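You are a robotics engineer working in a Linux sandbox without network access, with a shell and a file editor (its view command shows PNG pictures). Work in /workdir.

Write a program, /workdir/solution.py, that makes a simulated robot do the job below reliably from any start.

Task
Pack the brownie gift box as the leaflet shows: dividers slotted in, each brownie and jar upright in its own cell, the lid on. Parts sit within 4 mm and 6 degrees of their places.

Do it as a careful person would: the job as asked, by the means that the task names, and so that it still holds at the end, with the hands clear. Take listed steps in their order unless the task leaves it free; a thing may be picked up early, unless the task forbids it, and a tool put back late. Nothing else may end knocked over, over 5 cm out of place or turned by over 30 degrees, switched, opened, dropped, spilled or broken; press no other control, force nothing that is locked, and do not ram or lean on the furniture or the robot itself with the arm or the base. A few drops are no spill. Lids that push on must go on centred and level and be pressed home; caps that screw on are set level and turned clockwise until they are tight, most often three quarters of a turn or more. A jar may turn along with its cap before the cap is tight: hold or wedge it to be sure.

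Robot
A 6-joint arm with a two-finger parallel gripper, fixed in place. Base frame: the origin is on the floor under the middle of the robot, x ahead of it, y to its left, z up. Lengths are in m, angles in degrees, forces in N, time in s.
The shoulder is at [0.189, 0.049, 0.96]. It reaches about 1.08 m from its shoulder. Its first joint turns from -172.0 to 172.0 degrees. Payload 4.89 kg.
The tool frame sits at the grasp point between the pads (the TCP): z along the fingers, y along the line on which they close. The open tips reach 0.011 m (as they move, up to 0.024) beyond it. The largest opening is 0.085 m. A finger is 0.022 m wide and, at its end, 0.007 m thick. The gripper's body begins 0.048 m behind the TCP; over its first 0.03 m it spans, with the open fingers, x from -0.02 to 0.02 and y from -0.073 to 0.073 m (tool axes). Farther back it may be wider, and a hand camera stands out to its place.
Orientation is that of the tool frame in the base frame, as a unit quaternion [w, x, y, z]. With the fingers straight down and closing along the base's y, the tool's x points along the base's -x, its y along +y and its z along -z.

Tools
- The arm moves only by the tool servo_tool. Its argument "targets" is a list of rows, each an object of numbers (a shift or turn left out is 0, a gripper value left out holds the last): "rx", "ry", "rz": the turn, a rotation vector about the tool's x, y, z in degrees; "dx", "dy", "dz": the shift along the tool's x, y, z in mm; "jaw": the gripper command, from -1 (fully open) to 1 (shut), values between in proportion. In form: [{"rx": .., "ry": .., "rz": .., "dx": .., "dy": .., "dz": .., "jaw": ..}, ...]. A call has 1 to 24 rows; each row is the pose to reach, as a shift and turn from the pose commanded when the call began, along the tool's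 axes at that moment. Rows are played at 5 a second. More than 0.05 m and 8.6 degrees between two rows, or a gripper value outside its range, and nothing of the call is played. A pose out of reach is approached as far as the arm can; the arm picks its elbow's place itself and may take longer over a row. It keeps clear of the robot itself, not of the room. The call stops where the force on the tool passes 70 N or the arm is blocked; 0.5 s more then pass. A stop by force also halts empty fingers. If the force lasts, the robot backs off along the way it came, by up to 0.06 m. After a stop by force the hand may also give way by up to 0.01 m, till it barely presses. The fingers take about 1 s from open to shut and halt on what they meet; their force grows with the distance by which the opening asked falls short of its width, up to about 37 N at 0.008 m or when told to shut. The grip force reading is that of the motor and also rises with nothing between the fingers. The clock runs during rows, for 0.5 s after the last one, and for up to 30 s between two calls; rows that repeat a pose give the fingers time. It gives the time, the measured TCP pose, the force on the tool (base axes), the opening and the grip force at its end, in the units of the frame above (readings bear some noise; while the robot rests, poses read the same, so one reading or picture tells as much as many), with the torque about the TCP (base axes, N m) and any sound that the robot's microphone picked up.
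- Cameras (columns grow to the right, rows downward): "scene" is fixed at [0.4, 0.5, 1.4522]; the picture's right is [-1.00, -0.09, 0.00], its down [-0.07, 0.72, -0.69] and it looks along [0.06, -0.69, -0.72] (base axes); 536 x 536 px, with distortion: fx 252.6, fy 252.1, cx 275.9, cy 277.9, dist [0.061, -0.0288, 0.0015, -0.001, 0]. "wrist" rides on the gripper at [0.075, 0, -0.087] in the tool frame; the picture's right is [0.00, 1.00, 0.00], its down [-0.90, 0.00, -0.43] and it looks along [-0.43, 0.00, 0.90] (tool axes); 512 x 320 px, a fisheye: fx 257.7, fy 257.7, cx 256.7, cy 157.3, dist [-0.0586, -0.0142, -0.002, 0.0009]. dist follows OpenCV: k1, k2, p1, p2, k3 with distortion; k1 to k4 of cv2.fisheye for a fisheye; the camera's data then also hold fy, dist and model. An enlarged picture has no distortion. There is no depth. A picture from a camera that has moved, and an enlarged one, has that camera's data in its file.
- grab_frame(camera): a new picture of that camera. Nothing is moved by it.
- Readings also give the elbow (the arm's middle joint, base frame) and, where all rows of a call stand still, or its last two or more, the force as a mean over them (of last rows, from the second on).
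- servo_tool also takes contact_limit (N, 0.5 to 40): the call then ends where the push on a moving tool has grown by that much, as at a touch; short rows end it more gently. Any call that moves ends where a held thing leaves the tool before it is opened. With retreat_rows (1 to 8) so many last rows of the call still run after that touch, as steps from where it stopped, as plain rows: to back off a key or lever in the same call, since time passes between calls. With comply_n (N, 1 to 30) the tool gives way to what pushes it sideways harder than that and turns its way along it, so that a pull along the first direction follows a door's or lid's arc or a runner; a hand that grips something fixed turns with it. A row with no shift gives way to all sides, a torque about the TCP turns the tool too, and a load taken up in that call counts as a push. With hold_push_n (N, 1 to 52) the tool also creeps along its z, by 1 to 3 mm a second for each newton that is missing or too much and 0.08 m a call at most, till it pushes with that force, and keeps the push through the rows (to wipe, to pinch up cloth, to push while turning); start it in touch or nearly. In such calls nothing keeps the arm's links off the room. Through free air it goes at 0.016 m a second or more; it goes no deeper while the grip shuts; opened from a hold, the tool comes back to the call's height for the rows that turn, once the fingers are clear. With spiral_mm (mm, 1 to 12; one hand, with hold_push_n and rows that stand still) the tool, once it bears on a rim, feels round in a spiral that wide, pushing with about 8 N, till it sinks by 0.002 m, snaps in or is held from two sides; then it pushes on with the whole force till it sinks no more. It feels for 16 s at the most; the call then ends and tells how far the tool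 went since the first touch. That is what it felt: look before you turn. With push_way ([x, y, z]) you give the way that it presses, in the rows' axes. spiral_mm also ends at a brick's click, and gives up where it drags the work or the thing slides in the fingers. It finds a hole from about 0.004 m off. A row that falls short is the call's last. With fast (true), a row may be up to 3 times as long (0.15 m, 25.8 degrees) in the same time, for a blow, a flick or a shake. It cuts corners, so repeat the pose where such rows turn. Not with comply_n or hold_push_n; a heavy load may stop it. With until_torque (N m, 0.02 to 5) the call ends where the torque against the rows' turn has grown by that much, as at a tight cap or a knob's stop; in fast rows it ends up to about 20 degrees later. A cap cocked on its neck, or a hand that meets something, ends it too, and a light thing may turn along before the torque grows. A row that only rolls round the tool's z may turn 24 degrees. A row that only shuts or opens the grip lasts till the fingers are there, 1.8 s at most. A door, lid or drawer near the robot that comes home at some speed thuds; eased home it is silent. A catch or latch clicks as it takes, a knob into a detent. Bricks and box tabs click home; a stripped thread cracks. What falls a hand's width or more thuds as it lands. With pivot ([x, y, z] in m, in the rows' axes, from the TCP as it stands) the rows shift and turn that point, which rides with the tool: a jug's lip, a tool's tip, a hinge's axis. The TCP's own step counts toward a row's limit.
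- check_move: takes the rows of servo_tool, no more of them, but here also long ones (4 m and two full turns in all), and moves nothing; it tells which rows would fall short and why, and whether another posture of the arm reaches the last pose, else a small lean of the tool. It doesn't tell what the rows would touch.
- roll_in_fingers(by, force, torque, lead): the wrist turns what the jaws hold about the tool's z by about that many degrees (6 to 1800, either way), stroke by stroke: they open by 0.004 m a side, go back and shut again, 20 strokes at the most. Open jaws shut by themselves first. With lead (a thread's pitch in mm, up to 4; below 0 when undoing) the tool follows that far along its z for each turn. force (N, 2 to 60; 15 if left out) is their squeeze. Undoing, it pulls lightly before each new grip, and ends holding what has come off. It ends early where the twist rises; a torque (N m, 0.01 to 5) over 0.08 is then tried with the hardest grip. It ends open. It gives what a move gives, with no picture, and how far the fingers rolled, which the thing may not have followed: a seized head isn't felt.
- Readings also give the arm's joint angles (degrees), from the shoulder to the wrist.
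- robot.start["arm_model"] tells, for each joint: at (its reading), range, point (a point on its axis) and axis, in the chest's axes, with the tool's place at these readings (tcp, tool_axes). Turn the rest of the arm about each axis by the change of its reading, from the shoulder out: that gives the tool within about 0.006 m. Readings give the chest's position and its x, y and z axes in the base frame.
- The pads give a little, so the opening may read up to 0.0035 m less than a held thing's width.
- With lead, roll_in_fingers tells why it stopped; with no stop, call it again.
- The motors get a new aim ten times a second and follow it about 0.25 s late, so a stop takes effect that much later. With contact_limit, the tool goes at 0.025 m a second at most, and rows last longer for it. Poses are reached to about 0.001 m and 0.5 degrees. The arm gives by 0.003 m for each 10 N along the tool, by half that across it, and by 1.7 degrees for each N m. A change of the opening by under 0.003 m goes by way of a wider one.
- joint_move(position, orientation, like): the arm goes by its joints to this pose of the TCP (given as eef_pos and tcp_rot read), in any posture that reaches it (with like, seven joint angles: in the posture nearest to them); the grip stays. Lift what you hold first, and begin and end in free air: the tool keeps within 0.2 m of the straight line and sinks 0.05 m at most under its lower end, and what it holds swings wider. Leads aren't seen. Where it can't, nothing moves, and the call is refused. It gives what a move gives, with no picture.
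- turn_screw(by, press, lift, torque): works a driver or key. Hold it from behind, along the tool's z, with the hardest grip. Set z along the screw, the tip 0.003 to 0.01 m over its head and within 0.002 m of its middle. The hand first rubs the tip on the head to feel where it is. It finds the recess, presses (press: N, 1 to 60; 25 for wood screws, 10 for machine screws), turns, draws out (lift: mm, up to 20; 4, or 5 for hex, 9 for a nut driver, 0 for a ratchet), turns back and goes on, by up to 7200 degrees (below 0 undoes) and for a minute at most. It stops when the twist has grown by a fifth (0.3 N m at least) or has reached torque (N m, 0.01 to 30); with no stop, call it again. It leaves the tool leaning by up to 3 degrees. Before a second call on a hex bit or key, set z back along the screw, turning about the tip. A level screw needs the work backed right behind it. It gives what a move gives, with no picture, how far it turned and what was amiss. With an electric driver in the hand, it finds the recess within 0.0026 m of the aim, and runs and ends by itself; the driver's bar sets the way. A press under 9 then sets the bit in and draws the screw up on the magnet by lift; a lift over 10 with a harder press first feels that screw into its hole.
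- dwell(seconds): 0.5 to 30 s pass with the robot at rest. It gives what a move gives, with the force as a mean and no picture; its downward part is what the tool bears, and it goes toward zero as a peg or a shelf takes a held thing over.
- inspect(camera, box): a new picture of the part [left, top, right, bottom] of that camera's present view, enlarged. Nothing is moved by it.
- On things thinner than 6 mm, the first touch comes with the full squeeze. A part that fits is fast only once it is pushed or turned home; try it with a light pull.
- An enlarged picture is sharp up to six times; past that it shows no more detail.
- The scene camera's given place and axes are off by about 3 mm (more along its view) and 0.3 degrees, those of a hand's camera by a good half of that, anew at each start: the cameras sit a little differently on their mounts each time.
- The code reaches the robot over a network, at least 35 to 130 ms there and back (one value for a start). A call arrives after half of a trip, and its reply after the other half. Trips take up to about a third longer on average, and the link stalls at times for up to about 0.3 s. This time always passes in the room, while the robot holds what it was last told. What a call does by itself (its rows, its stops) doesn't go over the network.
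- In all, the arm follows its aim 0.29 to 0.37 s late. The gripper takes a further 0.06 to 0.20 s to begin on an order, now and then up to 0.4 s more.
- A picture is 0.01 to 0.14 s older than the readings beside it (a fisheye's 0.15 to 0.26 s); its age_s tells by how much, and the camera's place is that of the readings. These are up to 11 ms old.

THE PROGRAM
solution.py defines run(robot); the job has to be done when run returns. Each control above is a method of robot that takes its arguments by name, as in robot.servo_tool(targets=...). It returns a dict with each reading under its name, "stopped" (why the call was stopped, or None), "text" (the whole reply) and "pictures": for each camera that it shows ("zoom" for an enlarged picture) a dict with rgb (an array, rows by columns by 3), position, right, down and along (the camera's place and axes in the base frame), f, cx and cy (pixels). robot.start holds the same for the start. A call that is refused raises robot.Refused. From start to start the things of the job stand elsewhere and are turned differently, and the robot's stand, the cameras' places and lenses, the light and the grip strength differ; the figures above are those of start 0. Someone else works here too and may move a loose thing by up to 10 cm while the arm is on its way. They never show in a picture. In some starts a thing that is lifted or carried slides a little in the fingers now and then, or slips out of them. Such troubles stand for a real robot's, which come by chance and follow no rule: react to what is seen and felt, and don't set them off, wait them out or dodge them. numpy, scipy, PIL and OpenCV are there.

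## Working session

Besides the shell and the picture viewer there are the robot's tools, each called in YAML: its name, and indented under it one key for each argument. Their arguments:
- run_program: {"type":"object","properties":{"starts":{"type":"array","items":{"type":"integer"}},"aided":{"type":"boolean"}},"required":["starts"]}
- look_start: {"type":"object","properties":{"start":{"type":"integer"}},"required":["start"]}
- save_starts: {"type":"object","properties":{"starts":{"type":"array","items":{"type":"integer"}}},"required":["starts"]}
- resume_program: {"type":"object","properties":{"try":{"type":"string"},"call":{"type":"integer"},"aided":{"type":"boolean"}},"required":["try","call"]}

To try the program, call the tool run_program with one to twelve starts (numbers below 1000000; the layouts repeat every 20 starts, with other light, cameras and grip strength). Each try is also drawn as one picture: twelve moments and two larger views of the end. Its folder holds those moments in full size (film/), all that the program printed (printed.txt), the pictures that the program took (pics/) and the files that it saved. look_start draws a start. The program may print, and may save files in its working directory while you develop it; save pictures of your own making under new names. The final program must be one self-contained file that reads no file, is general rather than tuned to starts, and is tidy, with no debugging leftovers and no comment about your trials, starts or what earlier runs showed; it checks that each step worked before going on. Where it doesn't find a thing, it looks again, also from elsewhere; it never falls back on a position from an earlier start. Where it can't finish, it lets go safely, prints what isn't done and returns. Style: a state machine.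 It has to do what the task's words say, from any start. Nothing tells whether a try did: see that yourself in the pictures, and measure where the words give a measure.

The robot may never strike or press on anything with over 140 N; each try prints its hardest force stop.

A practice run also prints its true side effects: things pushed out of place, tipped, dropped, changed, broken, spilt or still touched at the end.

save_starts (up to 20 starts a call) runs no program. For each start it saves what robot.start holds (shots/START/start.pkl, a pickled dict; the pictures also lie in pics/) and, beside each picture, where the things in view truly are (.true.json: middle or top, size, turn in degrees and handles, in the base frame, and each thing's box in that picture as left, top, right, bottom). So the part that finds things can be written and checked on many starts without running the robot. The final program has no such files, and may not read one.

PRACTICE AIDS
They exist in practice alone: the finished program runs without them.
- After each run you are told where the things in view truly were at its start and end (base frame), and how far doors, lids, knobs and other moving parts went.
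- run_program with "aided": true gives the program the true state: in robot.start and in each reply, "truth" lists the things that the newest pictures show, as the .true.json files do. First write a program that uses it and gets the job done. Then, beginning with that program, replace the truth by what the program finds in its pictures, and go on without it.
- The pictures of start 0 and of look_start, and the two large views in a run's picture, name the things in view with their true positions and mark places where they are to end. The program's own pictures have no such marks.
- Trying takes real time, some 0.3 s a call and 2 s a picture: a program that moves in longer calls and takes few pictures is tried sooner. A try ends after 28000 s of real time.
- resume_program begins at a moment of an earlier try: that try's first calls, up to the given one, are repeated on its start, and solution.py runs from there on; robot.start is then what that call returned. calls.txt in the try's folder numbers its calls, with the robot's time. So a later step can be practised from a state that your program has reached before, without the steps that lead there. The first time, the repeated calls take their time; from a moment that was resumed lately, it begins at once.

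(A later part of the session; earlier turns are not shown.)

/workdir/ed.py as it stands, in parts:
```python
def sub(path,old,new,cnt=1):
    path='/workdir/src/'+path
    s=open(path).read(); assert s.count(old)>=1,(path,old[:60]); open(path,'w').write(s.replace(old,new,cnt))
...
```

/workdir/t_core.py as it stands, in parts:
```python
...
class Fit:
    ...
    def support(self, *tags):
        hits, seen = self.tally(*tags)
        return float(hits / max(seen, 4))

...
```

```bash
cd /workdir && cat src/80_job.py
```

```text
# ---------------------------------------------------------------- the job

MOST_SETBACKS, MOST_STATES = 12, 200  # for one step
RELEASE_GAP = 10 * MM
GIVE = 0.3 * MM  # by how much the arm gives for each newton along the tool
NAMES = {"long": "long divider", "short": "short divider", "toffee": "toffee brownie",
         "pistachio": "pistachio brownie", "raspberry": "raspberry brownie"}


class Packer(Bench):
    """The state machine. Each state does one thing, checks it and returns the next state.
    A state that fails raises Setback, which leads to the state in `fallback`."""

    def __init__(self, robot):
        super().__init__(robot)
        self.robot, self.steps = robot, packing_order()
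        self.views = [View(robot.start["pictures"]["scene"]), self.arm.lens]
        self.fallback, self.setbacks, self.states, self.nudges = self.look_around, 0, 0, 0
        self.part = self.hold = self.seat_turn = self.last_seen = self.overview = None
        self.pressed = False

    def run(self, state):
        while state:
            self.states += 1
            if self.setbacks >= MOST_SETBACKS or self.states > MOST_STATES:
                state = self.give_up
            DBG.tag = state.__name__; DBG.log(state.__name__, self.steps[0].kind if self.steps else '', f'#{DBG.ncall}'); DBG.snap(self, state.__name__)  # DBG
            try:
                state = state()
            except (Setback, self.robot.Refused) as setback:
                DBG.log('SETBACK', self.arm.reply['time'], state.__name__, self.steps[0].kind if self.steps else '', setback, str(self.arm.reply.get('stopped'))[:30], np.round(apply(inv(self.table), self.arm.tool[:3, 3]) * 1000) if self.box is not None else '')  # DBG
                self.setbacks += 1
                state = self.fallback

    @property
    def step(self):
        """The part that is due, at its place in the box."""
        return self.steps[0].at(self.box @ self.steps[0].pose)

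    def cell_walls(self):
        return box_walls(self.box) + [part.blocks[0].moved(self.box) for part in self.done if isinstance(part, Divider)]

    # ---- getting to know the table

    def find_box(self):
        chart = Chart(shift(z=TABLE_HEIGHT + RIM_HEIGHT), (-0.3, 1), (-0.9, 0.9), 4 * MM)
        if not any(self.confirm_box(guess) for _, guess in find_box(self.views, chart, np.arange(-90, 90, 3.0), 2)):
            raise Setback("the box is not in view")
        self.views = [self.arm.look()]
        self.white = find_white(self.views[0], self.table)
        self.map_fixtures(self.views, doubt=0.06)
        self.fallback = self.measure_box
        return self.measure_box

    def look_around(self):
        """Takes new pictures from high up, in another direction each time."""
        yaw = (0, -35, 35, -70)[self.setbacks % 4]
        self.box, foot = None, self.arm.kinematics.foot
        self.go(shift(*foot[:2], TABLE_HEIGHT + 0.38) @ turn(z=yaw) @ shift(x=0.42) @ FINGERS_DOWN, FULL_OPENING)
        self.views = [View(self.robot.grab_frame(camera="scene")["pictures"]["scene"]), self.arm.look()]
        return self.find_box

    def measure_box(self):
        """Measures the box from four sides, together with the camera's place on its mount."""
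        views = []
        for yaw, slant, bearing in ((0, 3, 15), (90, 18, 18), (-90, 18, 18), (0, 30, 18)):
            self.go(sighting(self.box[:3, 3], 0.22 + 0.01 * self.setbacks, heading(self.box) + yaw, slant, bearing))
            views.append(self.arm.look(self.rim_corners(6 * MM)))
        fit = fit_box(views, self.box)
        DBG.log('      CAL', round(fit.support('rim'), 2), round(fit.support('slot'), 2), DBG.P(fit.pose), DBG.P(fit.correction))  # DBG
        DBG.save('box', (fit.pose, fit.correction))  # DBG
        if fit.support() < 0.75 - 0.03 * self.setbacks:
            raise Setback("the box could not be measured")
        self.arm.correction = fit.correction
        self.set_box(fit.pose)
        self.fallback = self.survey
        return self.survey

    def survey(self):
        views = [view for spot in SURVEY_SPOTS for view in self.glance(spot, 0.2, 0.38, 10 * self.setbacks)]
        self.map_fixtures(views + self.views, doubt=0.01)
        self.map_rack(views)
        self.map_lid(views)
        self.map_sweets(views)
        self.map_strays(views)
        self.map_bare_table(views)
        DBG.log('      MAP', len(self.room.parts), [part.kind[:4] for part in self.room.parts])  # DBG
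        self.fallback, self.setbacks = self.recover, 0
        return self.locate

    # ---- one part after the other

    def candidates(self):
        """The mapped parts that could be the one that is due; a toppled sweet comes last."""
        step, parts = self.step, self.mapped(self.step.kind)
        if not isinstance(step, Sweet):
            return parts[:1 + any(isinstance(part, Fallen) for part in parts)]
        return parts or [part for part in self.room.parts if isinstance(part, Toppled) and part.round == step.round]

    def locate(self):
        """Hovers over the part that is due and measures it and its neighbours afresh."""
        candidates = self.candidates()
        if not candidates:
            return self.search
        plans = [(*plan, part) for part in candidates if (plan := self.room.plan_grasp(part))]
        if not plans or isinstance(candidates[0], Fallen) and len(self.room.misses) > 2:
            self.part, self.last_seen = candidates[0], candidates[0].pose
            self.room.parts.remove(self.part)
            if isinstance(self.part, Fallen):
                return self.push_out
            raise Setback("there is no room for the fingers")
        _, hold, part = min(plans, key=lambda plan: (not isinstance(plan[2], Fallen), plan[0]))
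        self.last_seen = part.pose
        if isinstance(part, Fallen):
            self.room.parts.remove(part)
            self.part = self.measure_fallen(part)
        else:
            self.go(part.approach(part.pose @ hold.tool(), HOVER), max(hold.opening, 30 * MM))
            view = self.arm.look(part.bounds(0.05 if isinstance(part, Sweet) else 0.015))
            self.part = self.remeasure(part, [view])
            self.map_sweets([view], sure=[self.part])
        if self.part is None:
            raise Setback("the part is not where it was")
        return self.locate if apart(part.pose, self.part.pose) > 10 * MM else self.grasp

    def scan_box(self):
        """Compares the box with how it looked after the last step, in case the sweet has dropped onto it."""
        self.room.parts = [part for part in self.room.parts if not isinstance(part, Lodged)]
        self.go(self.overview.tool, FULL_OPENING)
        self.part = find_lodged(self.overview, self.arm.look(self.rim_corners(35 * MM)), self.box, self.step.kind)
        if self.part is None:
            return self.search
        self.room.parts.append(self.part)
        return self.grasp

    def search(self):
        """Looks for the part that is due: where it was last seen, then all over the table."""
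        step, looks = self.step, [(spot, 0.19, 0.34) for spot in SURVEY_SPOTS]
        if self.last_seen is not None:
            spot = (inv(self.table) @ self.last_seen)[:2, 3]
            looks = [(spot, 0.16, 0.3)] + sorted(looks, key=lambda look: np.linalg.norm(look[0] - spot))
        views, needed = [], sum(other.kind == step.kind for other in self.steps)
        for look in looks:
            new = self.glance(*look, yaw=(0, 0, 40, -40)[self.setbacks % 4])
            views += new
            if new and isinstance(step, Divider):
                self.map_rack(views)
            elif new and isinstance(step, Lid):
                self.map_lid(new)
            self.map_sweets(new)
            if len(self.mapped(step.kind)) >= needed:
                return self.locate
        if views and isinstance(step, Divider):
            self.map_fallen(views, step.kind)
        if views:
            self.map_strays(views)
        if not self.candidates():
            raise Setback("the part is nowhere to be seen")
        return self.locate

    def grasp(self):
        plan = self.room.plan_grasp(self.part)
        if plan is None:
            raise Setback("there is no room for the fingers")
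        self.hold = hold = plan[1]
        tool = self.part.pose @ hold.tool()
        if isinstance(self.part, (Fallen, Lodged)):
            self.go(self.part.approach(tool, HOVER), hold.opening)
        self.go(self.part.approach(tool, 25 * MM), hold.opening, skip=[self.part])
        self.room.misses.append(tool)
        self.move(tool, contact_limit=6)
        if isinstance(self.part, Fallen):
            self.snug_up()
        self.arm.grip(self.part.squeeze(hold))
        if not self.holding():
            raise Setback("the fingers did not close on the part")
        self.room.parts.remove(self.part)
        self.hold, self.pressed = self.part.closed(hold), False
        self.part = self.part.at(tool @ inv(self.hold.tool()))
        x, _, z = (inv(self.arm.tool) @ tool)[:3, 3]
        self.load = self.part.at(shift(x, 0, z) @ inv(self.hold.tool()))
        self.racked = [slot for slot in self.racked if slot not in self.slots_of(self.part)]
        self.lift(20 * MM, HOVER)
        self.room.misses.pop()
        return self.carry

    def lift(self, *heights):
        self.move(*(shift(z=height) @ self.arm.aim for height in heights), step=25 * MM, rest=0)
        if not self.holding():
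            raise Setback("the part did not come along")

    def snug_up(self):
        """Lowers the open fingers to whatever bears a flat divider, or raises its top as they close."""
        hold = self.hold
        if Fallen.flat(hold):
            deep = hold._replace(bite=(24 + 0.3 * abs(abs(hold.roll) - 90)) * MM)
            self.arm.move(self.part.pose @ deep.tool(), step=2 * MM, contact_limit=3)
        else:
            raised = hold._replace(bite=16 * MM, pivot=Divider.height)
            self.arm.move(self.part.pose @ raised.tool(), step=4 * MM, opening=0.0)

    def holding(self):
        play = min((self.load or self.part).play, self.hold.width / 2)
        return abs(self.arm.opening - self.hold.width) < play and self.arm.reply["finger_force"] > 4

    def seat_tool(self, yaw):
        """The tool's pose with the load in its place, turned by `yaw`."""
        return self.step.pose @ turn(z=yaw) @ inv(self.load.pose)

    def over_seat(self, yaw, height):
        """The tool's pose with the load over its place and its foot this high above the rim."""
        return shift(z=height - self.steps[0].pose[2, 3] + self.load.height) @ self.seat_tool(yaw)

    def release_tool(self, yaw):
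        """The tool's pose for letting go. The fingers do not fit into a cell and stop just above it."""
        tool = self.seat_tool(yaw)
        if not isinstance(self.step, Sweet):
            return tool
        hand = np.vstack([apply(inv(self.box) @ tool, hand_skin(self.hold.width + gap)) for gap in (0, RELEASE_GAP)])
        hand = hand[(np.abs(hand[:, :2]) < BOX_HALF + 5 * MM).all(1)]
        tops = np.where((np.abs(hand[:, :2]) < BOX_INNER - 2 * MM).all(1), Divider.height - BOX_DEPTH, 0)
        return shift(z=max((tops - hand[:, 2]).max() + 1.2 * MM, 0)) @ tool

    def carry(self):
        if isinstance(self.load, Toppled):
            return self.set_aside
        if isinstance(self.load, Fallen):
            return self.lay_on_wall if Fallen.flat(self.hold) else self.level
        now, skin = swing_twist(self.arm.aim @ FINGERS_DOWN)[1], hand_skin(self.hold.opening)

        def merit(yaw):
            tool = self.release_tool(yaw)
            gap = min(self.room.clearance(t, skin, ["box", "jig"]) for t in (tool, self.over_seat(yaw, 25 * MM)))
            swing = abs(wrap(swing_twist(tool @ FINGERS_DOWN)[1] - now))
            return 3 * min(gap, 15 * MM) - (tool @ self.load.pose)[2, 3] - swing / 90 * MM

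        self.seat_turn = max(self.step.turns, key=merit)
        inset = 25 * MM * isinstance(self.load, Divider)  # shows its end against the box's plain floor
        self.go(self.over_seat(self.seat_turn, 25 * MM) @ shift(-inset, inset / 2))
        return self.align

    def align(self):
        """Measures how the part sits between the fingers."""
        part = self.load.at(self.arm.tool @ self.load.pose)
        view = self.arm.look(part.bounds(12 * MM))
        fit = part.fit_held(view)
        DBG.log('      held', round(fit.support(), 2), round(fit.support('end'), 2), DBG.P(inv(part.pose) @ fit.pose))  # DBG
        if fit.support() < 0.72 or isinstance(part, Divider) and fit.support("end") < 0.5 or not self.holding():
            raise Setback("the part is not seen in the fingers")
        self.load = part.at(inv(view.tool) @ fit.pose)
        if isinstance(part, Divider):
            self.track_box(view, part.blocks)
        return self.set_aside if self.hold.roll else self.insert

    def insert(self):
        """Feels the part into its opening, then presses it home or lowers it as far as it goes."""
        yaw, press = self.seat_turn, self.step.press
        goal = self.release_tool(yaw)
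        self.move(self.over_seat(yaw, 22 * MM), step=15 * MM)
        entered = (self.arm.move(self.over_seat(yaw, 4 * MM), step=5 * MM, contact_limit=5)
                   and self.arm.move(self.over_seat(yaw, -6 * MM), step=2 * MM, contact_limit=5))
        if entered:
            self.arm.move(shift(z=-GIVE * 1.3 * press) @ goal, step=5 * MM, contact_limit=press or 5)
        short = self.arm.tool[2, 3] - goal[2, 3]
        DBG.log('      insert', entered, DBG.P(inv(self.step.pose @ turn(z=self.seat_turn)) @ self.arm.tool @ self.load.pose), round(short * 1000, 1), self.arm.force)  # DBG
        if not entered or short > self.step.slack or not self.holding():
            raise Setback("the part did not go in")
        self.pressed = abs(short) < 2.5 * MM
        return self.confirm if isinstance(self.load, Sweet) else self.release

    def confirm(self):
        """Makes sure that a sweet has not caught on an edge and swung round between the fingers."""
        part = self.load.at(self.arm.tool @ self.load.pose)
        view = self.arm.look(part.bounds(12 * MM))
        fit = Fit([view], part.outline, part.pose, (1.5, 1.5, 1.5, 2, 2, 2), (2, 1.2, 0.8), self.cell_walls())
        DBG.log('      confirm', round(fit.support(), 2), DBG.P(inv(part.pose) @ fit.pose))  # DBG
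        if fit.support() < 0.55:
            raise Setback("the part has turned in the fingers")
        return self.release

    def release(self):
        self.arm.grip(self.hold.width + RELEASE_GAP)
        self.load, self.last_seen = None, self.step.pose
        self.move(shift(z=40 * MM) @ self.arm.aim, rest=0)
        return self.check

    def check(self):
        """Looks into the box, from several sides if need be; the step is done if the part sits right."""
        now = swing_twist(self.arm.aim @ FINGERS_DOWN)[1]
        yaws = sorted(heading(self.box) + np.arange(-90, 181, 90), key=lambda yaw: abs(wrap(yaw - now)))
        if not any(self.see_seated(yaws[attempt:], slant) for attempt, slant in enumerate((0, 10, 20))):
            raise Setback("the part is not in its place")
        error = inv(self.step.pose) @ self.part.pose
        if isinstance(self.part, Sweet):
            if self.nudges < 4 and abs(heading(error)) > 3.5:
                return self.square
            if self.nudges < 6 and np.linalg.norm(error[:3, 3]) > 2.8 * MM:
                return self.centre
        elif not self.pressed or error[2, 3] > 3 * MM and self.nudges < 2:
            return self.tamp
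        if np.linalg.norm(error[:3, 3]) > 4 * MM or abs(heading(error)) > 6:
            raise Setback("the part sits askew")
        self.done.append(self.steps.pop(0))
        self.setbacks = self.states = self.nudges = 0
        self.last_seen, self.overview, self.room.misses = None, None, []
        if not self.steps:
            return self.finish
        return self.record_box if isinstance(self.step, Sweet) else self.locate

    def record_box(self):
        """Takes a picture of the whole box, against which a dropped sweet will show."""
        self.overview = self.look_at(self.rim_corners(35 * MM), 0.29, [heading(self.box)], (5, 15, 25))
        return self.locate

    def see_seated(self, yaws, slant):
        """Measures the box and the part that is due in it; tells whether that part is there."""
        if isinstance(self.step, Sweet):
            view = self.look_at(self.step.bounds(8 * MM), 0.22, yaws, (slant, slant + 10))
            self.track_box(self.arm.look(self.rim_corners(8 * MM)))
            fit = self.step.fit_seated(view, self.cell_walls())
            seated = sweet_kind([view], fit.pose, self.step.round, self.white, ()) == self.step.kind
        else:
            view = self.look_at(self.rim_corners(8 * MM), 0.25, yaws, (slant + 14, 30))
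            if isinstance(self.step, Divider):
                self.track_box(view)
            fit = self.step.fit_seated(view, ())
            seated = isinstance(self.step, Lid) or golden([view], self.step.at(fit.pose).top(), self.white) > 0.5
        step = self.step  # DBG
        DBG.seat(f'{self.arm.reply["time"]:.0f}', step.kind[:4], f'{fit.support("top", "seam"):.1f}', *np.round((inv(step.pose) @ fit.pose)[:2, 3] * 1000, 1), round(heading(inv(step.pose) @ fit.pose)), '' if seated else 'UNNAMED')  # DBG
        self.part = self.step.at(fit.pose)
        return seated and fit.support("top", "seam") > 0.5

    def facing(self):
        """The number of quarter turns of the part that line it up with the hand, as a turn."""
        yaw = swing_twist(self.arm.aim @ FINGERS_DOWN)[1] - heading(self.step.pose)
        return turn(z=90 * round(yaw / 90))

    def point_at(self, spot):
        """Brings the shut fingers to just above a spot; returns the pose at which they touch it."""
        touch = spot @ shift(z=tip_reach(0)) @ FINGERS_DOWN
        self.nudges += 1
        self.go(shift(z=25 * MM) @ touch, 0.0)
        return touch

    def tamp(self):
        """Presses a divider or the lid home with the finger tips and checks its height by touch."""
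        step = self.step
        touch = self.point_at(step.pose @ self.facing() @ shift(z=Lid.bow[2] * isinstance(step, Lid)))
        self.arm.move(shift(z=-GIVE * 1.3 * step.press) @ touch, step=5 * MM, contact_limit=step.press)
        proud = self.arm.tool[2, 3] - touch[2, 3]
        DBG.say('TAMP', round(proud * 1000, 1), end='; ')  # DBG
        self.move(shift(z=40 * MM) @ self.arm.aim, step=20 * MM, rest=0)
        self.pressed = abs(proud) < 3 * MM
        if not self.pressed:
            self.room.parts.insert(0, step.at(shift(z=proud) @ step.pose))
            raise Setback("the part does not go home")
        return self.check

    def centre(self):
        """Draws a sweet to the middle of its cell."""
        return self.drag(np.eye(4), np.eye(4))

    def square(self):
        """Draws a turned brownie by its trailing side into a corner of its cell, whose walls square it."""
        side = np.sign(heading(inv(self.step.pose) @ self.part.pose))
        return self.drag(shift(-3 * MM, 11 * MM * side), shift(6 * MM, 4 * MM * side))

    def drag(self, spot, goal):
        """Moves a sweet to `goal` in its cell with a light touch of the shut fingers on a spot of its top."""
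        now, wanted = self.part.pose @ self.facing(), self.step.pose @ self.facing() @ goal
        self.arm.move(shift(z=1.5 * MM) @ self.point_at(now @ spot), step=6 * MM, contact_limit=3)
        self.arm.follow([self.arm.aim] * 6, hold_push_n=4)
        self.arm.move(wanted @ inv(now) @ self.arm.aim, step=MM, hold_push_n=4)
        self.move(shift(z=40 * MM) @ self.arm.aim, step=20 * MM, rest=0)
        return self.check

    # ---- setbacks and the end

    def recover(self):
        if self.load and self.holding():
            if isinstance(self.load, Sweet) and self.setbacks % 2 == 0:
                return self.set_aside
            return self.put_back if self.setbacks == 5 else self.lift_out
        dropped, self.load = self.load, None
        if self.arm.opening < FULL_OPENING - 5 * MM and self.hold:
            self.arm.grip(max(self.hold.opening, self.arm.opening))
        if dropped:
            self.last_seen = self.arm.tool
        self.rise()
        if self.last_seen is None:
            return self.locate
        if isinstance(self.step, Sweet):
            sunk = not dropped and isinstance(self.part, Lodged) and apart(self.part.pose, self.step.pose) < 25 * MM
            if sunk or self.overview and apart(self.last_seen, self.box) < 0.3:
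                return self.check if sunk else self.scan_box
        elif dropped and apart(self.last_seen, self.step.pose) < 0.08:
            return self.check
        return self.search

    def rise(self):
        self.arm.move(shift(z=max(self.room.hub[2, 3] - 0.03 - self.arm.aim[2, 3], 0)) @ self.arm.aim, step=20 * MM)

    def lift_out(self):
        self.rise()
        return self.level if type(self.load) is Divider else self.carry

    def level(self):
        """Stands a divider on the box's near wall and takes a new grip, in case it has slid."""
        wall = self.box @ shift(-(BOX_HALF[0] + BOX_INNER[0]) / 2, 0, Divider.height) @ turn(z=90)
        now = swing_twist(self.arm.aim @ FINGERS_DOWN)[1]
        self.hold = self.hold._replace(bite=18 * MM)
        upright = inv(self.hold.tool())
        tool = min((wall @ turn(z=yaw) @ inv(upright) for yaw in self.load.turns),
                   key=lambda tool: abs(wrap(swing_twist(tool @ FINGERS_DOWN)[1] - now)))
        self.go(shift(z=30 * MM) @ tool)
        self.arm.move(tool, step=4 * MM, contact_limit=4)
        self.arm.grip(self.hold.width + 3.5 * MM)
        self.move(tool, step=4 * MM, contact_limit=8)
        self.arm.grip(0)
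        self.load = Divider(self.load.kind, shift(z=self.arm.tool[2, 3] - tool[2, 3]) @ upright)
        self.lift(25 * MM)
        return self.carry

    def push_out(self):
        """Pushes a dropped divider that the fingers get no hold of into the open, by one of its ends."""
        part, blocks = self.part, self.room.blocks(skip=["table"])
        points, pushes = part.blocks[0].skin(0.01), []
        least = [min(block.distance(points).min(), 10 * MM) - 3 * MM for block in blocks]
        for (aside, dip), end, depth, yaw in itertools.product(
                ((0, 4), (0, 0), (0.7, 4), (-0.7, 4)), (1, -1), (17, 5, 30), (90, -90, 0, 180)):
            step = apply(turn(z=heading(part.pose)), (-end * 10 * MM, 0, 0))
            spot = apply(part.pose, (end * part.half[0], 0, -depth * MM)) - 1.7 * step + aside * np.cross(UP, step)
            tool = shift(*spot + (tip_reach(0) - dip * MM) * UP) @ turn(z=heading(part.pose) + yaw) @ FINGERS_DOWN
            free = (self.room.clearance(shift(*way) @ tool, hand_skin(0), ["table"]) > 0.5 * MM
                    and np.greater([block.distance(points + way).min() for block in blocks], least).all()
                    and apply(inv(self.table), points.mean(0) + way)[0] > TABLE_SPAN[0][0] + 0.04
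                    for way in np.outer(range(11), step))
            if all(travel(tool, miss) > 3 * MM for miss in self.room.misses):
                pushes.append((sum(itertools.takewhile(bool, free)) - 1, tool, step))
        DBG.log('      push', *[push[0] for push in pushes])  # DBG
        for count, tool, step in sorted(pushes, key=lambda push: -push[0]):
            if count > 3 and self.room.reachable(tool):
                break
        else:
            raise Setback("there is no room for the fingers")
        self.go(shift(z=HOVER) @ tool, 0.0)
        if not self.arm.move(tool, step=5 * MM, contact_limit=3):
            self.arm.move(shift(z=MM) @ self.arm.aim)
        self.arm.move(shift(*count * step) @ self.arm.aim, step=5 * MM, contact_limit=6)
        pushed = (self.arm.tool - tool)[:3, 3] * (1, 1, 0) - 0.8 * step
        self.rise()
        self.room.misses = self.room.misses + [tool] if np.linalg.norm(pushed) < 15 * MM else []
        self.setbacks += 1
        self.measure_fallen(part.at(shift(*pushed) @ part.pose))
        return self.locate

    def lay_on_wall(self):
        """Lays a flat divider on a wall of the box with its top edge standing out, for a finger to get under."""
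        face = UP * np.sign((self.arm.tool @ self.load.pose)[2, 1])
        for slide, (out, along) in itertools.product((0, 15 * MM, -15 * MM), SIDES[::-1]):
            edge = out * (*BOX_HALF + 13 * MM, 0) + along * slide + UP * self.load.half[1]
            part = self.load.at(self.box @ pose(np.column_stack([np.cross(face, out), face, out]), edge))
            tool, plan = part.pose @ inv(self.load.pose), self.room.plan_grasp(part)
            if plan and not Fallen.flat(plan[1]) and self.room.reachable(shift(z=HOVER) @ tool, tool) \
                    and self.room.clearance(tool, self.skin(self.hold.opening), ["box"]) > 5 * MM:
                self.part = part
                return self.put_back
        raise Setback("there is no room to turn the divider up")

    def set_aside(self):
        """Sets a sweet down in the open, as near to upright as the hold allows, to be taken anew."""
        tip = 90 * np.sign(self.hold.tilt) * np.ceil((abs(self.hold.tilt) - 55) / 90)
        attitudes = [turn(z=heading(self.table) + yaw) @ turn(y=tip) @ turn(z=-self.hold.yaw)
                     for yaw in (90, -90, 45, -45, 135, -135, 0, 180)]
        tools = [self.load.resting(spot, attitude) @ inv(self.load.pose)
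                 for spot in self.free_spots()[:40:4] for attitude in attitudes]
        tool = self.room.roomiest(tools, hand_skin(self.hold.opening), ["table"])
        self.part = (Toppled if tip else Sweet)(self.load.kind, tool @ self.load.pose)
        return self.put_back

    def put_back(self):
        """Sets the part down at its place on the table."""
        tool = self.part.pose @ inv(self.load.pose)
        self.rise()
        self.go(shift(z=HOVER) @ tool)
        self.arm.move(shift(z=-3 * MM) @ tool, step=5 * MM, contact_limit=3)
        if self.arm.tool[2, 3] > tool[2, 3] + 14 * MM and self.setbacks < MOST_SETBACKS:
            self.bare = self.bare[np.linalg.norm(self.bare - self.part.pose[:3, 3], axis=1) > 0.08]
            raise Setback("something is in the way")
        self.arm.grip(self.hold.opening)
        self.load, self.last_seen = None, self.part.pose
        self.rise()
        self.room.parts.insert(0, self.part)
        return self.locate

    def give_up(self):
        try:
            if self.load and self.holding():
                self.put_back()
            self.load = None
            self.arm.grip(max(self.arm.opening, self.hold.opening if self.hold else 0))
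            self.rise()
        except (Setback, self.robot.Refused):
            print("The hand could not be brought clear.")
        print("Not done:", ", ".join(NAMES.get(step.kind, step.kind) for step in self.steps))

    def finish(self):
        print("The box is packed and its lid is on.")


def run(robot):
    DBG.save('start', robot.start); robot = DBG.Count(robot)  # DBG
    packer = Packer(robot)
    packer.run(packer.find_box)
```

```bash
cd /workdir && cat t_lid2.py lid.sh final.sh build.sh; ls runs | tail -30; cat src/05_dbg.py
```

```text
from dev import *; from t_core import *
import sys,time
DBG.log=staticmethod(lambda *a:print(*a)); DBG.save=staticmethod(lambda *a:0)
p,_=DBG.restore(None,'049_start106',501,'search')
for v in views('runs/049_start106',('search',))[:17]:
    p.room.parts=[]; t=time.time(); print(v.n,end=' '); p.map_lid([v])
for run in ('045_start96','045_start99','045_start104','045_start110'):
    c=int(re.search(r'^locate long #(\d+)',open(f'runs/{run}/log.txt').read(),re.M)[1]) if (re:=__import__('re')) else 0
    p,_=DBG.restore(None,run,c,'locate'); print(run,DBG.P(p.mapped('lid')[0].pose)); p.room.parts=[]
    V=views(f'runs/{run}',('survey',))[:6]; t=time.time(); p.map_lid(V); print(round(time.time()-t,1),'s')
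#!/bin/bash
seed=$1; drops=$2; shift; shift
(cat main_lid.py; echo "SEED=$seed; DROPS=$drops; CASES='$*'") > /tmp/m.py; ./build.sh /tmp/m.py
#!/bin/bash
# builds the clean program into $1 (default solution.py)
out=${1:-solution.py}
cat src/00_head.txt src/10_geom.py src/[2-9]*.py | grep -v '# DBG$' > $out
python -m py_compile $out && grep -c DBG $out; awk 'length>120{n++} END{print n+0, "long lines of", NR}' $out
python -m pyflakes $out 2>/dev/null
#!/bin/bash
# build.sh [main]: development build
cd /workdir; cat src/10_geom.py src/05_dbg.py $(ls src/[2-9]*.py) $1 > solution.py; cp solution.py t_core.py
033_start12
034_start12
035_start12
036_start68
037_start68
038_start47
039_start12
039_start41
039_start76
039_start84
039_start90
040_start41
041_start84
042_start41
043_start41
044_start41
045_start100
045_start101
045_start104
045_start106
045_start108
045_start109
045_start110
045_start96
045_start98
045_start99
046_start98
047_start98
048_start98
049_start106
class DBG:
    import pickle as _p
    n=0; ncall=0; tag=''; quiet=False
    @staticmethod
    def call(arm,batch,options):
        r=arm.reply; e=inv(batch[-1])@arm.tool
        sol=arm.kinematics.solve(arm.tool)
        dj=np.abs(sol[0]-r['joint angles']).max() if sol else -1
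        DBG.log(f"    t{r['time']} n{len(batch)} {np.round(arm.tool[:3,3]*1000,1)} err{np.round((arm.tool[:3,3]-batch[-1][:3,3])*1000,1)} F{r.get('mean force',r['contact_force'])} T{r['ft_torque']} w{r['grip_width']*1000:.1f} g{r['finger_force']}",options or '',f'DJ{dj:.1f} {r["joint angles"]} {np.round(sol[0],1) if sol else 0}' if dj>2 or dj<0 else '',r['stopped'] or '',{k:v for k,v in r.items() if k not in DBG.known} or '')
    known=('mean force','stopped','text','time','eef_pos','tcp_rot','contact_force','ft_torque','grip_width','finger_force','joint angles','elbow',"joints allow a turn about the tool's z of",'chest position','chest axes','truth','pictures')
    @staticmethod
    def view(arm,view,picture):
        DBG.n+=1
        d={k:v for k,v in picture.items() if k!='rgb'}
        with open('views.pkl','ab') as f: DBG._p.dump(dict(n=DBG.n,pic=d,correction=arm.correction,opening=arm.opening,tag=DBG.tag,time=arm.reply['time'],key=int(view.rgb.astype(int).sum()),truth=arm.reply.get('truth')),f)
        view.n=DBG.n
        DBG.log(f"    view {DBG.n} {DBG.tag}")
    class Count:
        def __init__(s,r): s.r=r; s.start=r.start; s.Refused=r.Refused
        def __getattr__(s,n):
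            f=getattr(s.r,n)
            def g(**k):
                out=f(**k)
                if n!='check_move' or DBG.count_checks: DBG.ncall+=1
                return out
            return g
    count_checks=True
    @staticmethod
    def snap(p,name):
        import copy
        d={k:v for k,v in p.__dict__.items() if k not in('robot','arm','room','views','fallback','overview') and not callable(v)}
        strip=lambda q:(type(q).__name__,q.kind,q.pose) if isinstance(q,Part) else [strip(x) for x in q] if isinstance(q,list) else q
        def flat(q):
            if isinstance(q,Part): return ('PART',type(q).__name__,q.kind,q.pose)
            if isinstance(q,Block): return ('BLOCK',q.frame,q.half)
            if isinstance(q,Hold): return ('HOLD',*q)
            if isinstance(q,list): return [flat(x) for x in q]
            if isinstance(q,dict): return {k:flat(x) for k,x in q.items()}
            return q
        a=p.arm
        with open('states.pkl','ab') as f: DBG._p.dump(flat(dict(call=DBG.ncall,state=name,p=d,room=dict(parts=p.room.parts,fixtures=p.room.fixtures,hub=p.room.hub),arm=dict(correction=a.correction,offsets=a.offsets,aim=a.aim,jaw=a.jaw,landings=a.landings))),f)
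    @staticmethod
    def restore(robot,run,call,state=None):
        import glob,re,types
        def back(q):
            if isinstance(q,tuple) and q and isinstance(q[0],str):
                if q[0]=='PART': return globals()[q[1]](q[2],q[3])
                if q[0]=='BLOCK': return Block(q[1],q[2])
                if q[0]=='HOLD': return Hold(*q[1:])
            if isinstance(q,list): return [back(x) for x in q]
            if isinstance(q,dict): return {k:back(x) for k,x in q.items()}
            return q
        with open(f'/workdir/runs/{run}/states.pkl','rb') as f:
            while True:
                s=DBG._p.load(f)
                if s['call']==call and state in(None,s['state']): break
        s=back(s); n=int(re.search(r'start(\d+)',run).group(1))
        st=DBG._p.load(open(f'/workdir/runs/{run}/start.pkl','rb'))
        p=Packer(types.SimpleNamespace(start=st,Refused=KeyError)); DBG.ncall=call
        if robot: p.robot=p.arm.robot=DBG.Count(robot); p.arm.reply=robot.start
        p.__dict__.update(s['p']); p.room.__dict__.update(s['room']); p.arm.__dict__.update(s['arm']); p.fallback=p.recover
        p.room.parts=[p.part if p.part is not None and type(q) is type(p.part) and np.allclose(q.pose,p.part.pose) else q for q in p.room.parts]
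        DBG.save('start',st); DBG.save('box',(p.box,p.arm.correction))
        return p,getattr(p,s['state'])
    @staticmethod
    def save(name,obj):
        with open(name+'.pkl','wb') as f: DBG._p.dump(obj,f)
    @staticmethod
    def log(*a):
        with open('log.txt','a') as f: print(*a,file=f)
    @staticmethod
    def P(T): return f'{np.round(T[:3,3]*1000,1)} {np.round(rotvec(T),1)}'
    @staticmethod
    def seat(*a): DBG.log('SEAT',*a)
    @staticmethod
    def say(*a,**k): DBG.log(*a); print(*a,**k)
np.set_printoptions(suppress=True)
```

```bash
cd /workdir && diff src_045/65_find.py src/65_find.py; diff src_045/70_bench.py src/70_bench.py; grep -h "  lid " runs/045_*/log.txt
```

```text
127,134c127,135
< def find_lid(views, chart, blocks):
<     scores, yaws = 0, np.arange(-90, 90, 3.0)
<     for view in views:
<         image, valid = view.flatten(chart, blocks)
<         band = rectangle_scores(tints(image)[..., 0], valid, chart, Lid.half - Lid.border / 2, Lid.border, 0.25, yaws)
<         scores = np.maximum(scores, band)
<     (score, place), = peaks(scores, chart, yaws, 0.1, 1)
<     fit = Lid("lid", place).fit_standing(views, blocks)
---
> def find_lid(views, charts, blocks):
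>     """The lid, in a list, if it lies near one of these charts."""
>     found, yaws = [], np.arange(-90, 90, 3.0)
>     for chart in charts:
>         bands = [rectangle_scores(tints(image)[..., 0], valid, chart, Lid.half - Lid.border / 2, Lid.border, 0.25, yaws)
>                  for image, valid in (view.flatten(chart, blocks) for view in views)]
>         found += peaks(np.max(bands, 0), chart, yaws, 0.1, 1)
>     score, place = max(found, key=lambda peak: peak[0])
>     fit = Lid("lid", place).fit_anyhow(views, blocks)
136c137
<     return [Lid("lid", fit.pose)] if score > 0.5 and fit.support("top") > 0.5 else []
---
>     return [Lid("lid", fit.pose)] if score > 0.45 and fit.support("top") > 0.6 else []
226a228,248
> 
> 
> def find_lodged(before, after, box, kind):
>     """A sweet at the patch of the box in which two views from the same place differ, or None."""
>     chart = Chart(box @ shift(z=8 * MM), (-0.12, 0.12), (-0.145, 0.145), MM)
>     (old, old_valid), (new, new_valid) = before.flatten(chart), after.flatten(chart)
>     grain = [cv2.blur(np.abs(image - cv2.medianBlur(image, 5)).mean(-1), (11, 11)) for image in (old, new)]
>     change = cv2.blur(new - old, (3, 3))
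>     changed = (np.abs(tints(change)).max(-1) > 0.1) | (np.abs(change).min(-1) > 0.5) | (grain[1] > 0.02 + 2 * grain[0])
>     changed = cv2.morphologyEx((changed & old_valid & new_valid).astype(np.float32), cv2.MORPH_OPEN, np.ones((5, 5)))
>     DBG.mask = changed  # DBG
>     share = cv2.blur(changed, (35, 35)) * (np.abs(chart.local[..., :2]) < BOX_HALF).all(-1)
>     (score, place), = peaks(share[None], chart, [0], 0.1, 1)
>     DBG.log('      lodged', before.n, after.n, round(score, 2), DBG.P(inv(box) @ place))  # DBG
>     if score < 0.3:
>         return None
>     patch = chart.local[(changed > 0) & (np.linalg.norm(chart.points - place[:3, 3], axis=-1) < 40 * MM)]
>     middle, size, yaw = cv2.minAreaRect(patch[:, :2].astype(np.float32))
>     place = shift(*middle, Divider.height - BOX_DEPTH + MM + Lodged.bite) @ turn(z=yaw + 90 * (size[0] < size[1]))
>     DBG.log('      patch', np.round(np.array([*middle, *size]) * 1000), round(yaw))  # DBG
>     return Lodged(kind, box @ place) if (np.abs(middle) < BOX_HALF + 5 * MM).all() else None
153c153,154
<             self.room.parts += find_lid(views, self.chart(Lid.height, 3 * MM), self.screens())
---
>             charts = [self.chart(Lid.height + share * RIM_HEIGHT, 3 * MM) for share in (0, 0.5, 1)]
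>             self.room.parts += find_lid(views, charts, self.screens())
      lid 0.94 0.94 [890.7 270.6 756.5] [-0.2 -0.1 84.3]
      lid 0.93 0.92 [1027.4  122.9  756.6] [-0.1 -0.1 75.9]
      lid 0.93 0.92 [912.2 219.2 756.4] [-0.3  0.1 81.8]
      lid 0.94 0.69 [898.7  74.7 756.8] [-0.1 -0.5 -0.7]
      lid 0.93 0.89 [951.2 174.2 755. ] [ 0.1 -0.2 82.8]
      lid 0.94 0.83 [936.9 235.3 758.5] [  0.   -0.1 -52.4]
      lid 0.93 0.83 [759.  252.6 757.1] [ 0.3 -0.2 72.1]
      lid 0.93 0.58 [884.7 144.3 757.1] [  0.1   0.1 -20.8]
      lid 0.93 0.88 [951.7 292.7 757.5] [ 0.7 -0.2 17.6]
      lid 0.93 0.95 [809.5 233.5 757.2] [  0.2   0.1 -85.1]
```

```bash
cd /workdir && ./build.sh && python t_lid2.py 2>&1 | tail -40
```

```text
1       lid 0.6 0.94 [801.9 -22.8 781.3] [-4.9  9.9  0.2]
2       lid 0.51 0.95 [801.4 -22.4 779. ] [-5.8  8.6 -0.1]
4       lid 0.77 0.97 [801.8 -22.9 782.4] [-5.4  9.7  0.1]
5       lid 0.48 0.95 [802.7 -22.9 782.7] [-5.7  9.3  0.1]
6       lid 0.59 0.82 [800.5 -40.  786.9] [-3.3 10.4  0.3]
7       lid 0.41 0.39 [640.5   6.3 793.6] [-6.9  2.2 -0.3]
8       lid 0.26 0.47 [ 632.2 -175.3  802.9] [-9.7 -2.6 -1.6]
9       lid 0.22 0.43 [ 882.9 -503.2  808.6] [ 1.3 -0.6  1. ]
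10       lid 0.19 0.37 [ 618.5 -472.6  773.6] [20.8  0.1  0.4]
11       lid 0.28 0.96 [802.5 -24.3 782.2] [-4.7 10.3  0.4]
12       lid 0.27 0.68 [777.7  43.8 757.4] [ 3.9  1.3 92. ]
13       lid 0.29 0.99 [804.5 -20.5 775. ] [-4.4 10.8  0.3]
14       lid 0.29 1.0 [804.7 -24.4 775.6] [-5.8 10.5 -0. ]
15       lid 0.29 0.95 [802.8 -22.3 779.5] [-5.8  8.7 -0.1]
16       lid 0.28 0.92 [804.9 -26.8 767.9] [-2.6  6.5  1.2]
17       lid 0.32 0.85 [778.2 -47.4 780.3] [-11.2   1.6 -89.7]
18       lid 0.28 0.88 [778.3 -51.2 782.5] [-11.    2.7 -89.5]
045_start96 [884.6 144.5 756.8] [ -0.2  -0.2 -20.8]
      lid 0.93 0.58 [884.7 144.3 757.1] [  0.1   0.1 -20.8]
15.0 s
045_start99 [809.5 233.6 757.4] [  0.1  -0.  -85.2]
      lid 0.93 0.95 [809.5 233.5 757.2] [  0.2   0.1 -85.1]
14.8 s
045_start104 [912.1 219.3 757.2] [-0.2  0.3 81.8]
      lid 0.93 0.92 [912.2 219.2 756.4] [-0.3  0.1 81.8]
15.9 s
045_start110 [759.1 252.7 757.4] [-0.1  0.1 72.1]
      lid 0.93 0.83 [759.  252.6 757. ] [ 0.1 -0.2 72.1]
16.8 s
```

```bash
cd /workdir && python - <<'E'
from ed import *
sub('65_find.py','score > 0.45 and fit.support("top") > 0.6','score > 0.45 and fit.support("top") > 0.5')
E
cat main_lid.py; echo ------; cat main_lodge.py; cat lodge.sh
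```

```text
class Stager(Packer):
    """Practice only: lets the lid go a few times on its way."""
    staged = 0
    def carry(self):
        if self.staged < DROPS and type(self.load) is Lid:
            self.staged += 1; self.setbacks = self.states = 0
            rng = np.random.default_rng(int(abs(self.box[0, 3]) * 1e7) + self.staged + SEED)
            goal = min((self.over_seat(y, 25 * MM) for y in self.step.turns), key=lambda t: travel(t, self.arm.aim))
            gap, route = self.room.route(self.arm.aim, goal, self.skin(self.arm.opening))
            poses = self.arm.path(route); poses += [poses[-1]] * 2
            k = int(rng.random() ** 0.7 * (len(poses) - 2))
            if k > 8:
                self.arm.follow(poses[:k - 8]); poses = poses[k - 8:]; k = 8
            poses = poses[:k + 3]
            rows = self.arm.rows(poses)
            for row in rows[k:]: row['jaw'] = float(1 - 2 * (self.hold.width + 5 * MM) / FULL_OPENING)
            self.arm.reply = self.robot.servo_tool(targets=rows); self.arm.aim = self.arm.tool
            self.arm.grip(self.hold.width + 12 * MM)
            DBG.log('STAGED', self.staged, k, DBG.P(inv(self.box) @ poses[k]))
            raise Setback("staged drop")
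        return super().carry()


def run(robot):
    cases=[c.split(':') for c in CASES.split()]
    run_,call,name=min(cases,key=lambda c:np.linalg.norm(DBG.restore(None,c[0],int(c[1]),c[2])[0].arm.aim[:3,3]-robot.start['eef_pos']))
    p,state=DBG.restore(robot,run_,int(call),name)
    p.__class__=Stager; p.fallback=p.recover; globals().update(MOST_SETBACKS=5)
    p.run(getattr(p,name))
------


class Stager(Packer):
    """Practice only: lets each sweet go once on its way over the box."""
    staged = ()
    def carry(self):
        n = len(self.done)
        if n>6 and n not in self.staged and type(self.load) is Sweet and not self.hold.roll:
            self.staged += (n,)
            rng = np.random.default_rng(int(abs(self.box[0, 3]) * 1e7) + n + SEED)
            goal = min((self.over_seat(y, 25 * MM) for y in self.step.turns), key=lambda t: travel(t, self.arm.aim))
            gap, route = self.room.route(self.arm.aim, goal, self.skin(self.arm.opening))
            poses = self.arm.path(route); poses += [poses[-1]] * 2
            over = [i for i, p in enumerate(poses[:-1]) if (np.abs((inv(self.box) @ p)[:2, 3]) < BOX_HALF + 0.01).all()]
            k = over[int(rng.random() * len(over))]
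            if k > 8:
                self.arm.follow(poses[:k - 8]); poses = poses[k - 8:]; k = 8
            poses = poses[:k + 3]
            rows = self.arm.rows(poses)
            for row in rows[k:]: row['jaw'] = float(1 - 2 * (self.hold.width + 5 * MM) / FULL_OPENING)
            self.arm.reply = self.robot.servo_tool(targets=rows); self.arm.aim = self.arm.tool
            self.arm.grip(self.hold.width + 12 * MM)
            r = self.robot.grab_frame(camera='wrist')
            near = [(t['name'], t) for t in r.get('truth', [])]
            DBG.log('STAGED', n, k, DBG.P(inv(self.box) @ poses[k]))
            raise Setback("staged drop")
        return super().carry()
    def locate(self):
        if len(self.done) >= 17:
            return self.finish
        return super().locate()


def run(robot):
    cases=[c.split(':') for c in CASES.split()]
    run_,call,name=min(cases,key=lambda c:np.linalg.norm(DBG.restore(None,c[0],int(c[1]),c[2])[0].arm.aim[:3,3]-robot.start['eef_pos']))
    p,state=DBG.restore(robot,run_,int(call),name)
    p.__class__=Stager; p.fallback=p.recover; globals().update(MOST_SETBACKS=6)
    p.run(getattr(p,name))
#!/bin/bash
seed=$1; shift
(cat main_lodge.py; echo "SEED=$seed; CASES='$*'") > /tmp/m.py; ./build.sh /tmp/m.py
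```

```bash
cd /workdir && ./lid.sh 1 2 045_start106:486:carry && tail -3 solution.py
```

```text
    p.__class__=Stager; p.fallback=p.recover; globals().update(MOST_SETBACKS=5)
    p.run(getattr(p,name))
SEED=1; DROPS=2; CASES='045_start106:486:carry'
```

resume_program:
  try: "045_start106"
  call: 486
  aided: true

```text
start 106: the program ran to its end; ended at 644 s after 69 calls; force stops 0; side effects: none; picture: runs/050_start106/film.png
truly, at the start (base frame, m): long gold divider middle [0.612, 0.129, 0.762], turned 1.0 degrees; long gold divider middle [0.613, 0.093, 0.762], turned 1.0 degrees; short gold divider middle [0.614, 0.057, 0.762], turned 1.0 degrees; short gold divider middle [0.615, 0.021, 0.762], turned 1.0 degrees; short gold divider middle [0.616, -0.015, 0.762], turned 1.0 degrees; toffee sauce jar middle [0.518, -0.169, 0.757], turned -98.0 degrees; toffee sauce jar middle [0.66, -0.572, 0.763], turned -79.0 degrees; toffee brownie middle [0.55, -0.586, 0.759], turned 17.0 degrees; toffee brownie middle [0.491, -0.232, 0.755], turned -19.0 degrees; toffee brownie middle [0.528, -0.335, 0.758], turned 96.0 degrees; toffee brownie middle [0.478, -0.526, 0.755], turned 93.0 degrees; pistachio brownie middle [0.489, -0.437, 0.755], turned 1.0 degrees; pistachio brownie middle [0.829, -0.54, 0.761], turned 93.0 degrees; raspberry brownie middle [0.655, -0.446, 0.761], turned 8.0 degrees; raspberry brownie middle [0.752, -0.338, 0.76], turned 140.0 degrees; blondie middle [0.888, -0.606, 0.755], turned -164.0 degrees
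truly, at the end (base frame, m): long gold divider middle [0.636, -0.191, 0.765], turned 90.0 degrees; long gold divider middle [0.686, -0.191, 0.765], turned 90.0 degrees; short gold divider middle [0.661, -0.191, 0.765], turned 0.0 degrees; short gold divider middle [0.661, -0.241, 0.765], turned 0.0 degrees; short gold divider middle [0.661, -0.141, 0.765], turned 0.0 degrees; toffee sauce jar middle [0.66, -0.214, 0.765], turned -100.0 degrees; toffee sauce jar middle [0.66, -0.166, 0.765], turned -78.0 degrees; toffee brownie middle [0.661, -0.264, 0.763], turned 0.0 degrees; toffee brownie middle [0.659, -0.115, 0.763], turned -90.0 degrees; toffee brownie middle [0.61, -0.217, 0.763], turned 90.0 degrees; toffee brownie middle [0.711, -0.166, 0.763], turned 91.0 degrees; pistachio brownie middle [0.71, -0.215, 0.763], turned 91.0 degrees; pistachio brownie middle [0.61, -0.166, 0.763], turned 91.0 degrees; raspberry brownie middle [0.711, -0.115, 0.763], turned 0.0 degrees; raspberry brownie middle [0.611, -0.267, 0.763], turned -179.0 degrees; blondie middle [0.609, -0.117, 0.763], turned 179.0 degrees
The box is packed and its lid is on.
```

```bash
cd /workdir && grep -v "^    t\|route\|view " runs/050_start106/log.txt | cut -c1-170 | head -80
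```

```text
carry lid #486
STAGED 1 3 [239.6 263.3 187. ] [  -1.6 -180.    -0. ]
SETBACK 585.9 carry lid staged drop None [232. 256. 241.]
recover lid #498
search lid #500
      lid 0.93 0.95 [900.8  75.6 757.3] [ 0.  -0.1 -0.6]
      remeasure lid 0.95 0.98 [ 0. -0. -0.] [ 0. -0.  0.] z -0.0007 lean 0.1
locate lid #504
      plan lid 22.6 (0.0, 0.0, 0.0, 0.0, 0.0, 0.034, 0.018, -0.004, 0.0, 0.0)
      remeasure lid 0.9 0.0 [-0.1 -0.1 -0.1] [0.  0.2 0. ] z -0.0008 lean 0.1
grasp lid #508
      plan lid 22.5 (0.0, 0.0, 0.0, 0.0, 0.0, 0.034, 0.018, -0.004, 0.0, 0.0)
carry lid #514
STAGED 2 3 [241.8 264.7 187. ] [  -1.5 -180.     0. ]
SETBACK 607.4 carry lid staged drop None [235. 256. 241.]
recover lid #521
search lid #523
      lid 0.93 0.95 [903.2  75.8 756.8] [-0.1 -0.   0.7]
      remeasure lid 0.95 0.99 [ 0. -0. -0.] [0. 0. 0.] z -0.0012 lean 0.1
locate lid #527
      plan lid 22.1 (0.0, 0.0, 0.0, 0.0, 0.0, 0.034, 0.018, -0.004, 0.0, 0.0)
      remeasure lid 0.87 0.0 [ 0.1 -0.1  0.3] [0.1 0.1 0. ] z -0.0008 lean 0.1
grasp lid #531
      plan lid 22.5 (0.0, 0.0, 0.0, 0.0, 0.0, 0.034, 0.018, -0.004, 0.0, 0.0)
carry lid #537
align lid #544
      held 0.83 0.0 [-0.1 -0.6  0.4] [0.6 0.2 0.3]
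insert lid #545
      insert True [ 0.3  0.1 -1.1] [ 0.4 -0.1  0. ] -1.1 [-2.3 -0.4 14.4]
release lid #549
check lid #551
SEAT 644 lid 0.9 0.1 0.7 0 
finish  #555
```

View /workdir/runs/050_start106/film.png

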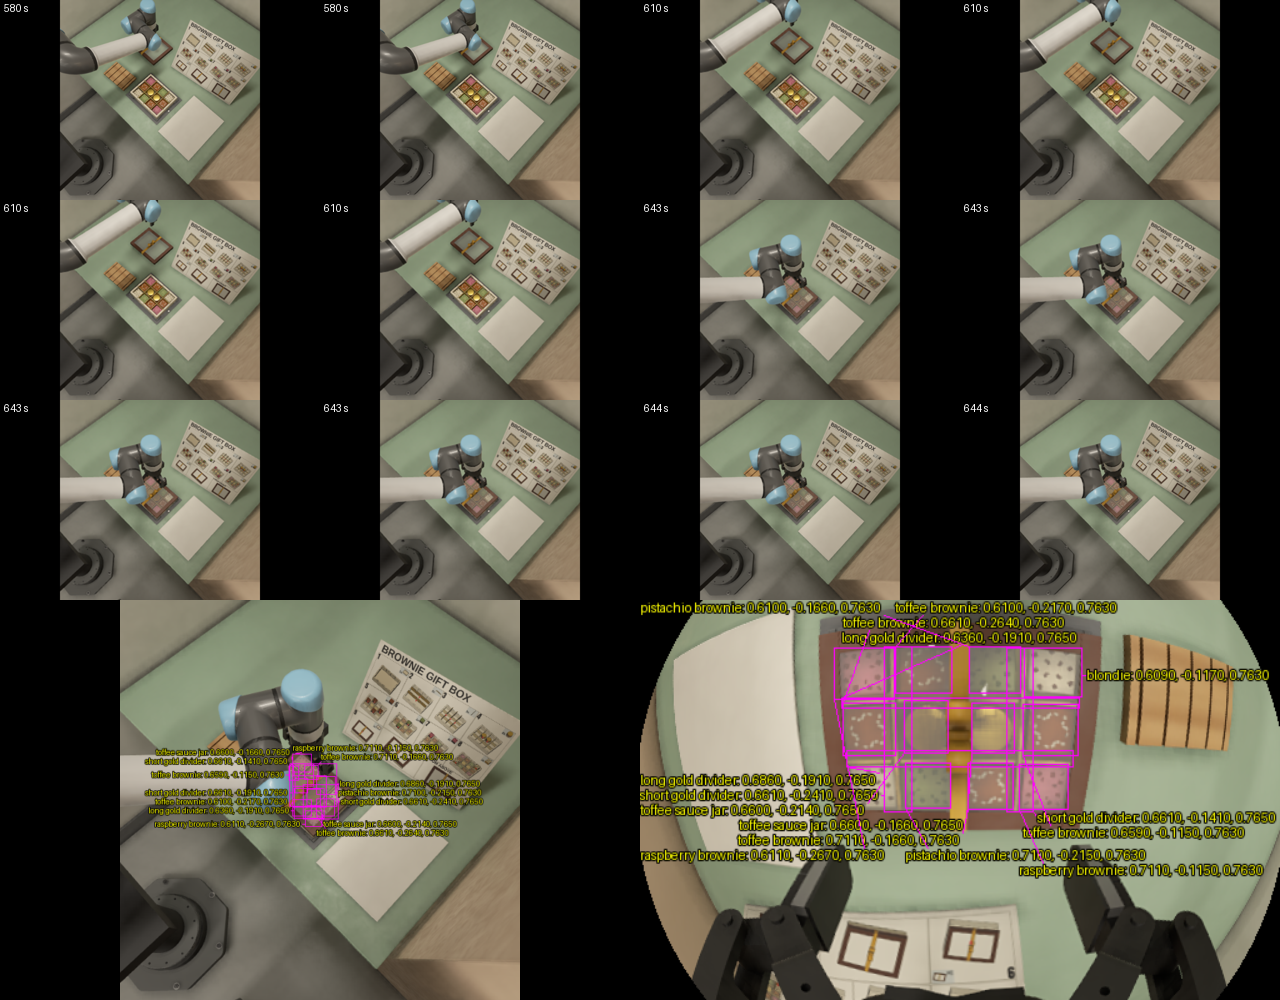

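```bash
cd /workdir && ls runs/049_start106 | head -20; tail -1 runs/049_start106/solution.py 2>/dev/null; grep STAGED runs/049_start106/log.txt
```

```text
box.pkl
calls.txt
film
film.png
log.txt
pics
printed.txt
solution.py
start.pkl
states.pkl
views.pkl
SEED=0; DROPS=4; CASES='045_start96:518:carry 045_start98:490:carry 045_start99:494:carry 045_start106:486:carry'
STAGED 1 8 [132.9 146.3 142.8] [  -0.9 -180.    -0. ]
```

```bash
cd /workdir && ./lid.sh 0 3 045_start106:486:carry && tail -1 solution.py
```

```text
SEED=0; DROPS=3; CASES='045_start106:486:carry'
```

resume_program:
  try: "045_start106"
  call: 486
  aided: true

```text
start 106: the program ran to its end; ended at 666 s after 80 calls; force stops 0; side effects: none; picture: runs/051_start106/film.png
truly, at the start (base frame, m): long gold divider middle [0.612, 0.129, 0.762], turned 1.0 degrees; long gold divider middle [0.613, 0.093, 0.762], turned 1.0 degrees; short gold divider middle [0.614, 0.057, 0.762], turned 1.0 degrees; short gold divider middle [0.615, 0.021, 0.762], turned 1.0 degrees; short gold divider middle [0.616, -0.015, 0.762], turned 1.0 degrees; toffee sauce jar middle [0.518, -0.169, 0.757], turned -98.0 degrees; toffee sauce jar middle [0.66, -0.572, 0.763], turned -79.0 degrees; toffee brownie middle [0.55, -0.586, 0.759], turned 17.0 degrees; toffee brownie middle [0.491, -0.232, 0.755], turned -19.0 degrees; toffee brownie middle [0.528, -0.335, 0.758], turned 96.0 degrees; toffee brownie middle [0.478, -0.526, 0.755], turned 93.0 degrees; pistachio brownie middle [0.489, -0.437, 0.755], turned 1.0 degrees; pistachio brownie middle [0.829, -0.54, 0.761], turned 93.0 degrees; raspberry brownie middle [0.655, -0.446, 0.761], turned 8.0 degrees; raspberry brownie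 middle [0.752, -0.338, 0.76], turned 140.0 degrees; blondie middle [0.888, -0.606, 0.755], turned -164.0 degrees
truly, at the end (base frame, m): long gold divider middle [0.636, -0.191, 0.765], turned 90.0 degrees; long gold divider middle [0.686, -0.191, 0.765], turned 90.0 degrees; short gold divider middle [0.661, -0.191, 0.765], turned 0.0 degrees; short gold divider middle [0.661, -0.241, 0.765], turned 0.0 degrees; short gold divider middle [0.661, -0.141, 0.765], turned 0.0 degrees; toffee sauce jar middle [0.66, -0.215, 0.765], turned -100.0 degrees; toffee sauce jar middle [0.66, -0.167, 0.765], turned -78.0 degrees; toffee brownie middle [0.661, -0.264, 0.763], turned 0.0 degrees; toffee brownie middle [0.659, -0.115, 0.763], turned -91.0 degrees; toffee brownie middle [0.61, -0.217, 0.763], turned 90.0 degrees; toffee brownie middle [0.711, -0.166, 0.763], turned 91.0 degrees; pistachio brownie middle [0.71, -0.215, 0.763], turned 91.0 degrees; pistachio brownie middle [0.61, -0.167, 0.763], turned 91.0 degrees; raspberry brownie middle [0.712, -0.115, 0.763], turned 0.0 degrees; raspberry brownie middle [0.611, -0.267, 0.763], turned -179.0 degrees; blondie middle [0.609, -0.117, 0.763], turned 179.0 degrees
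The box is packed and its lid is on.
```

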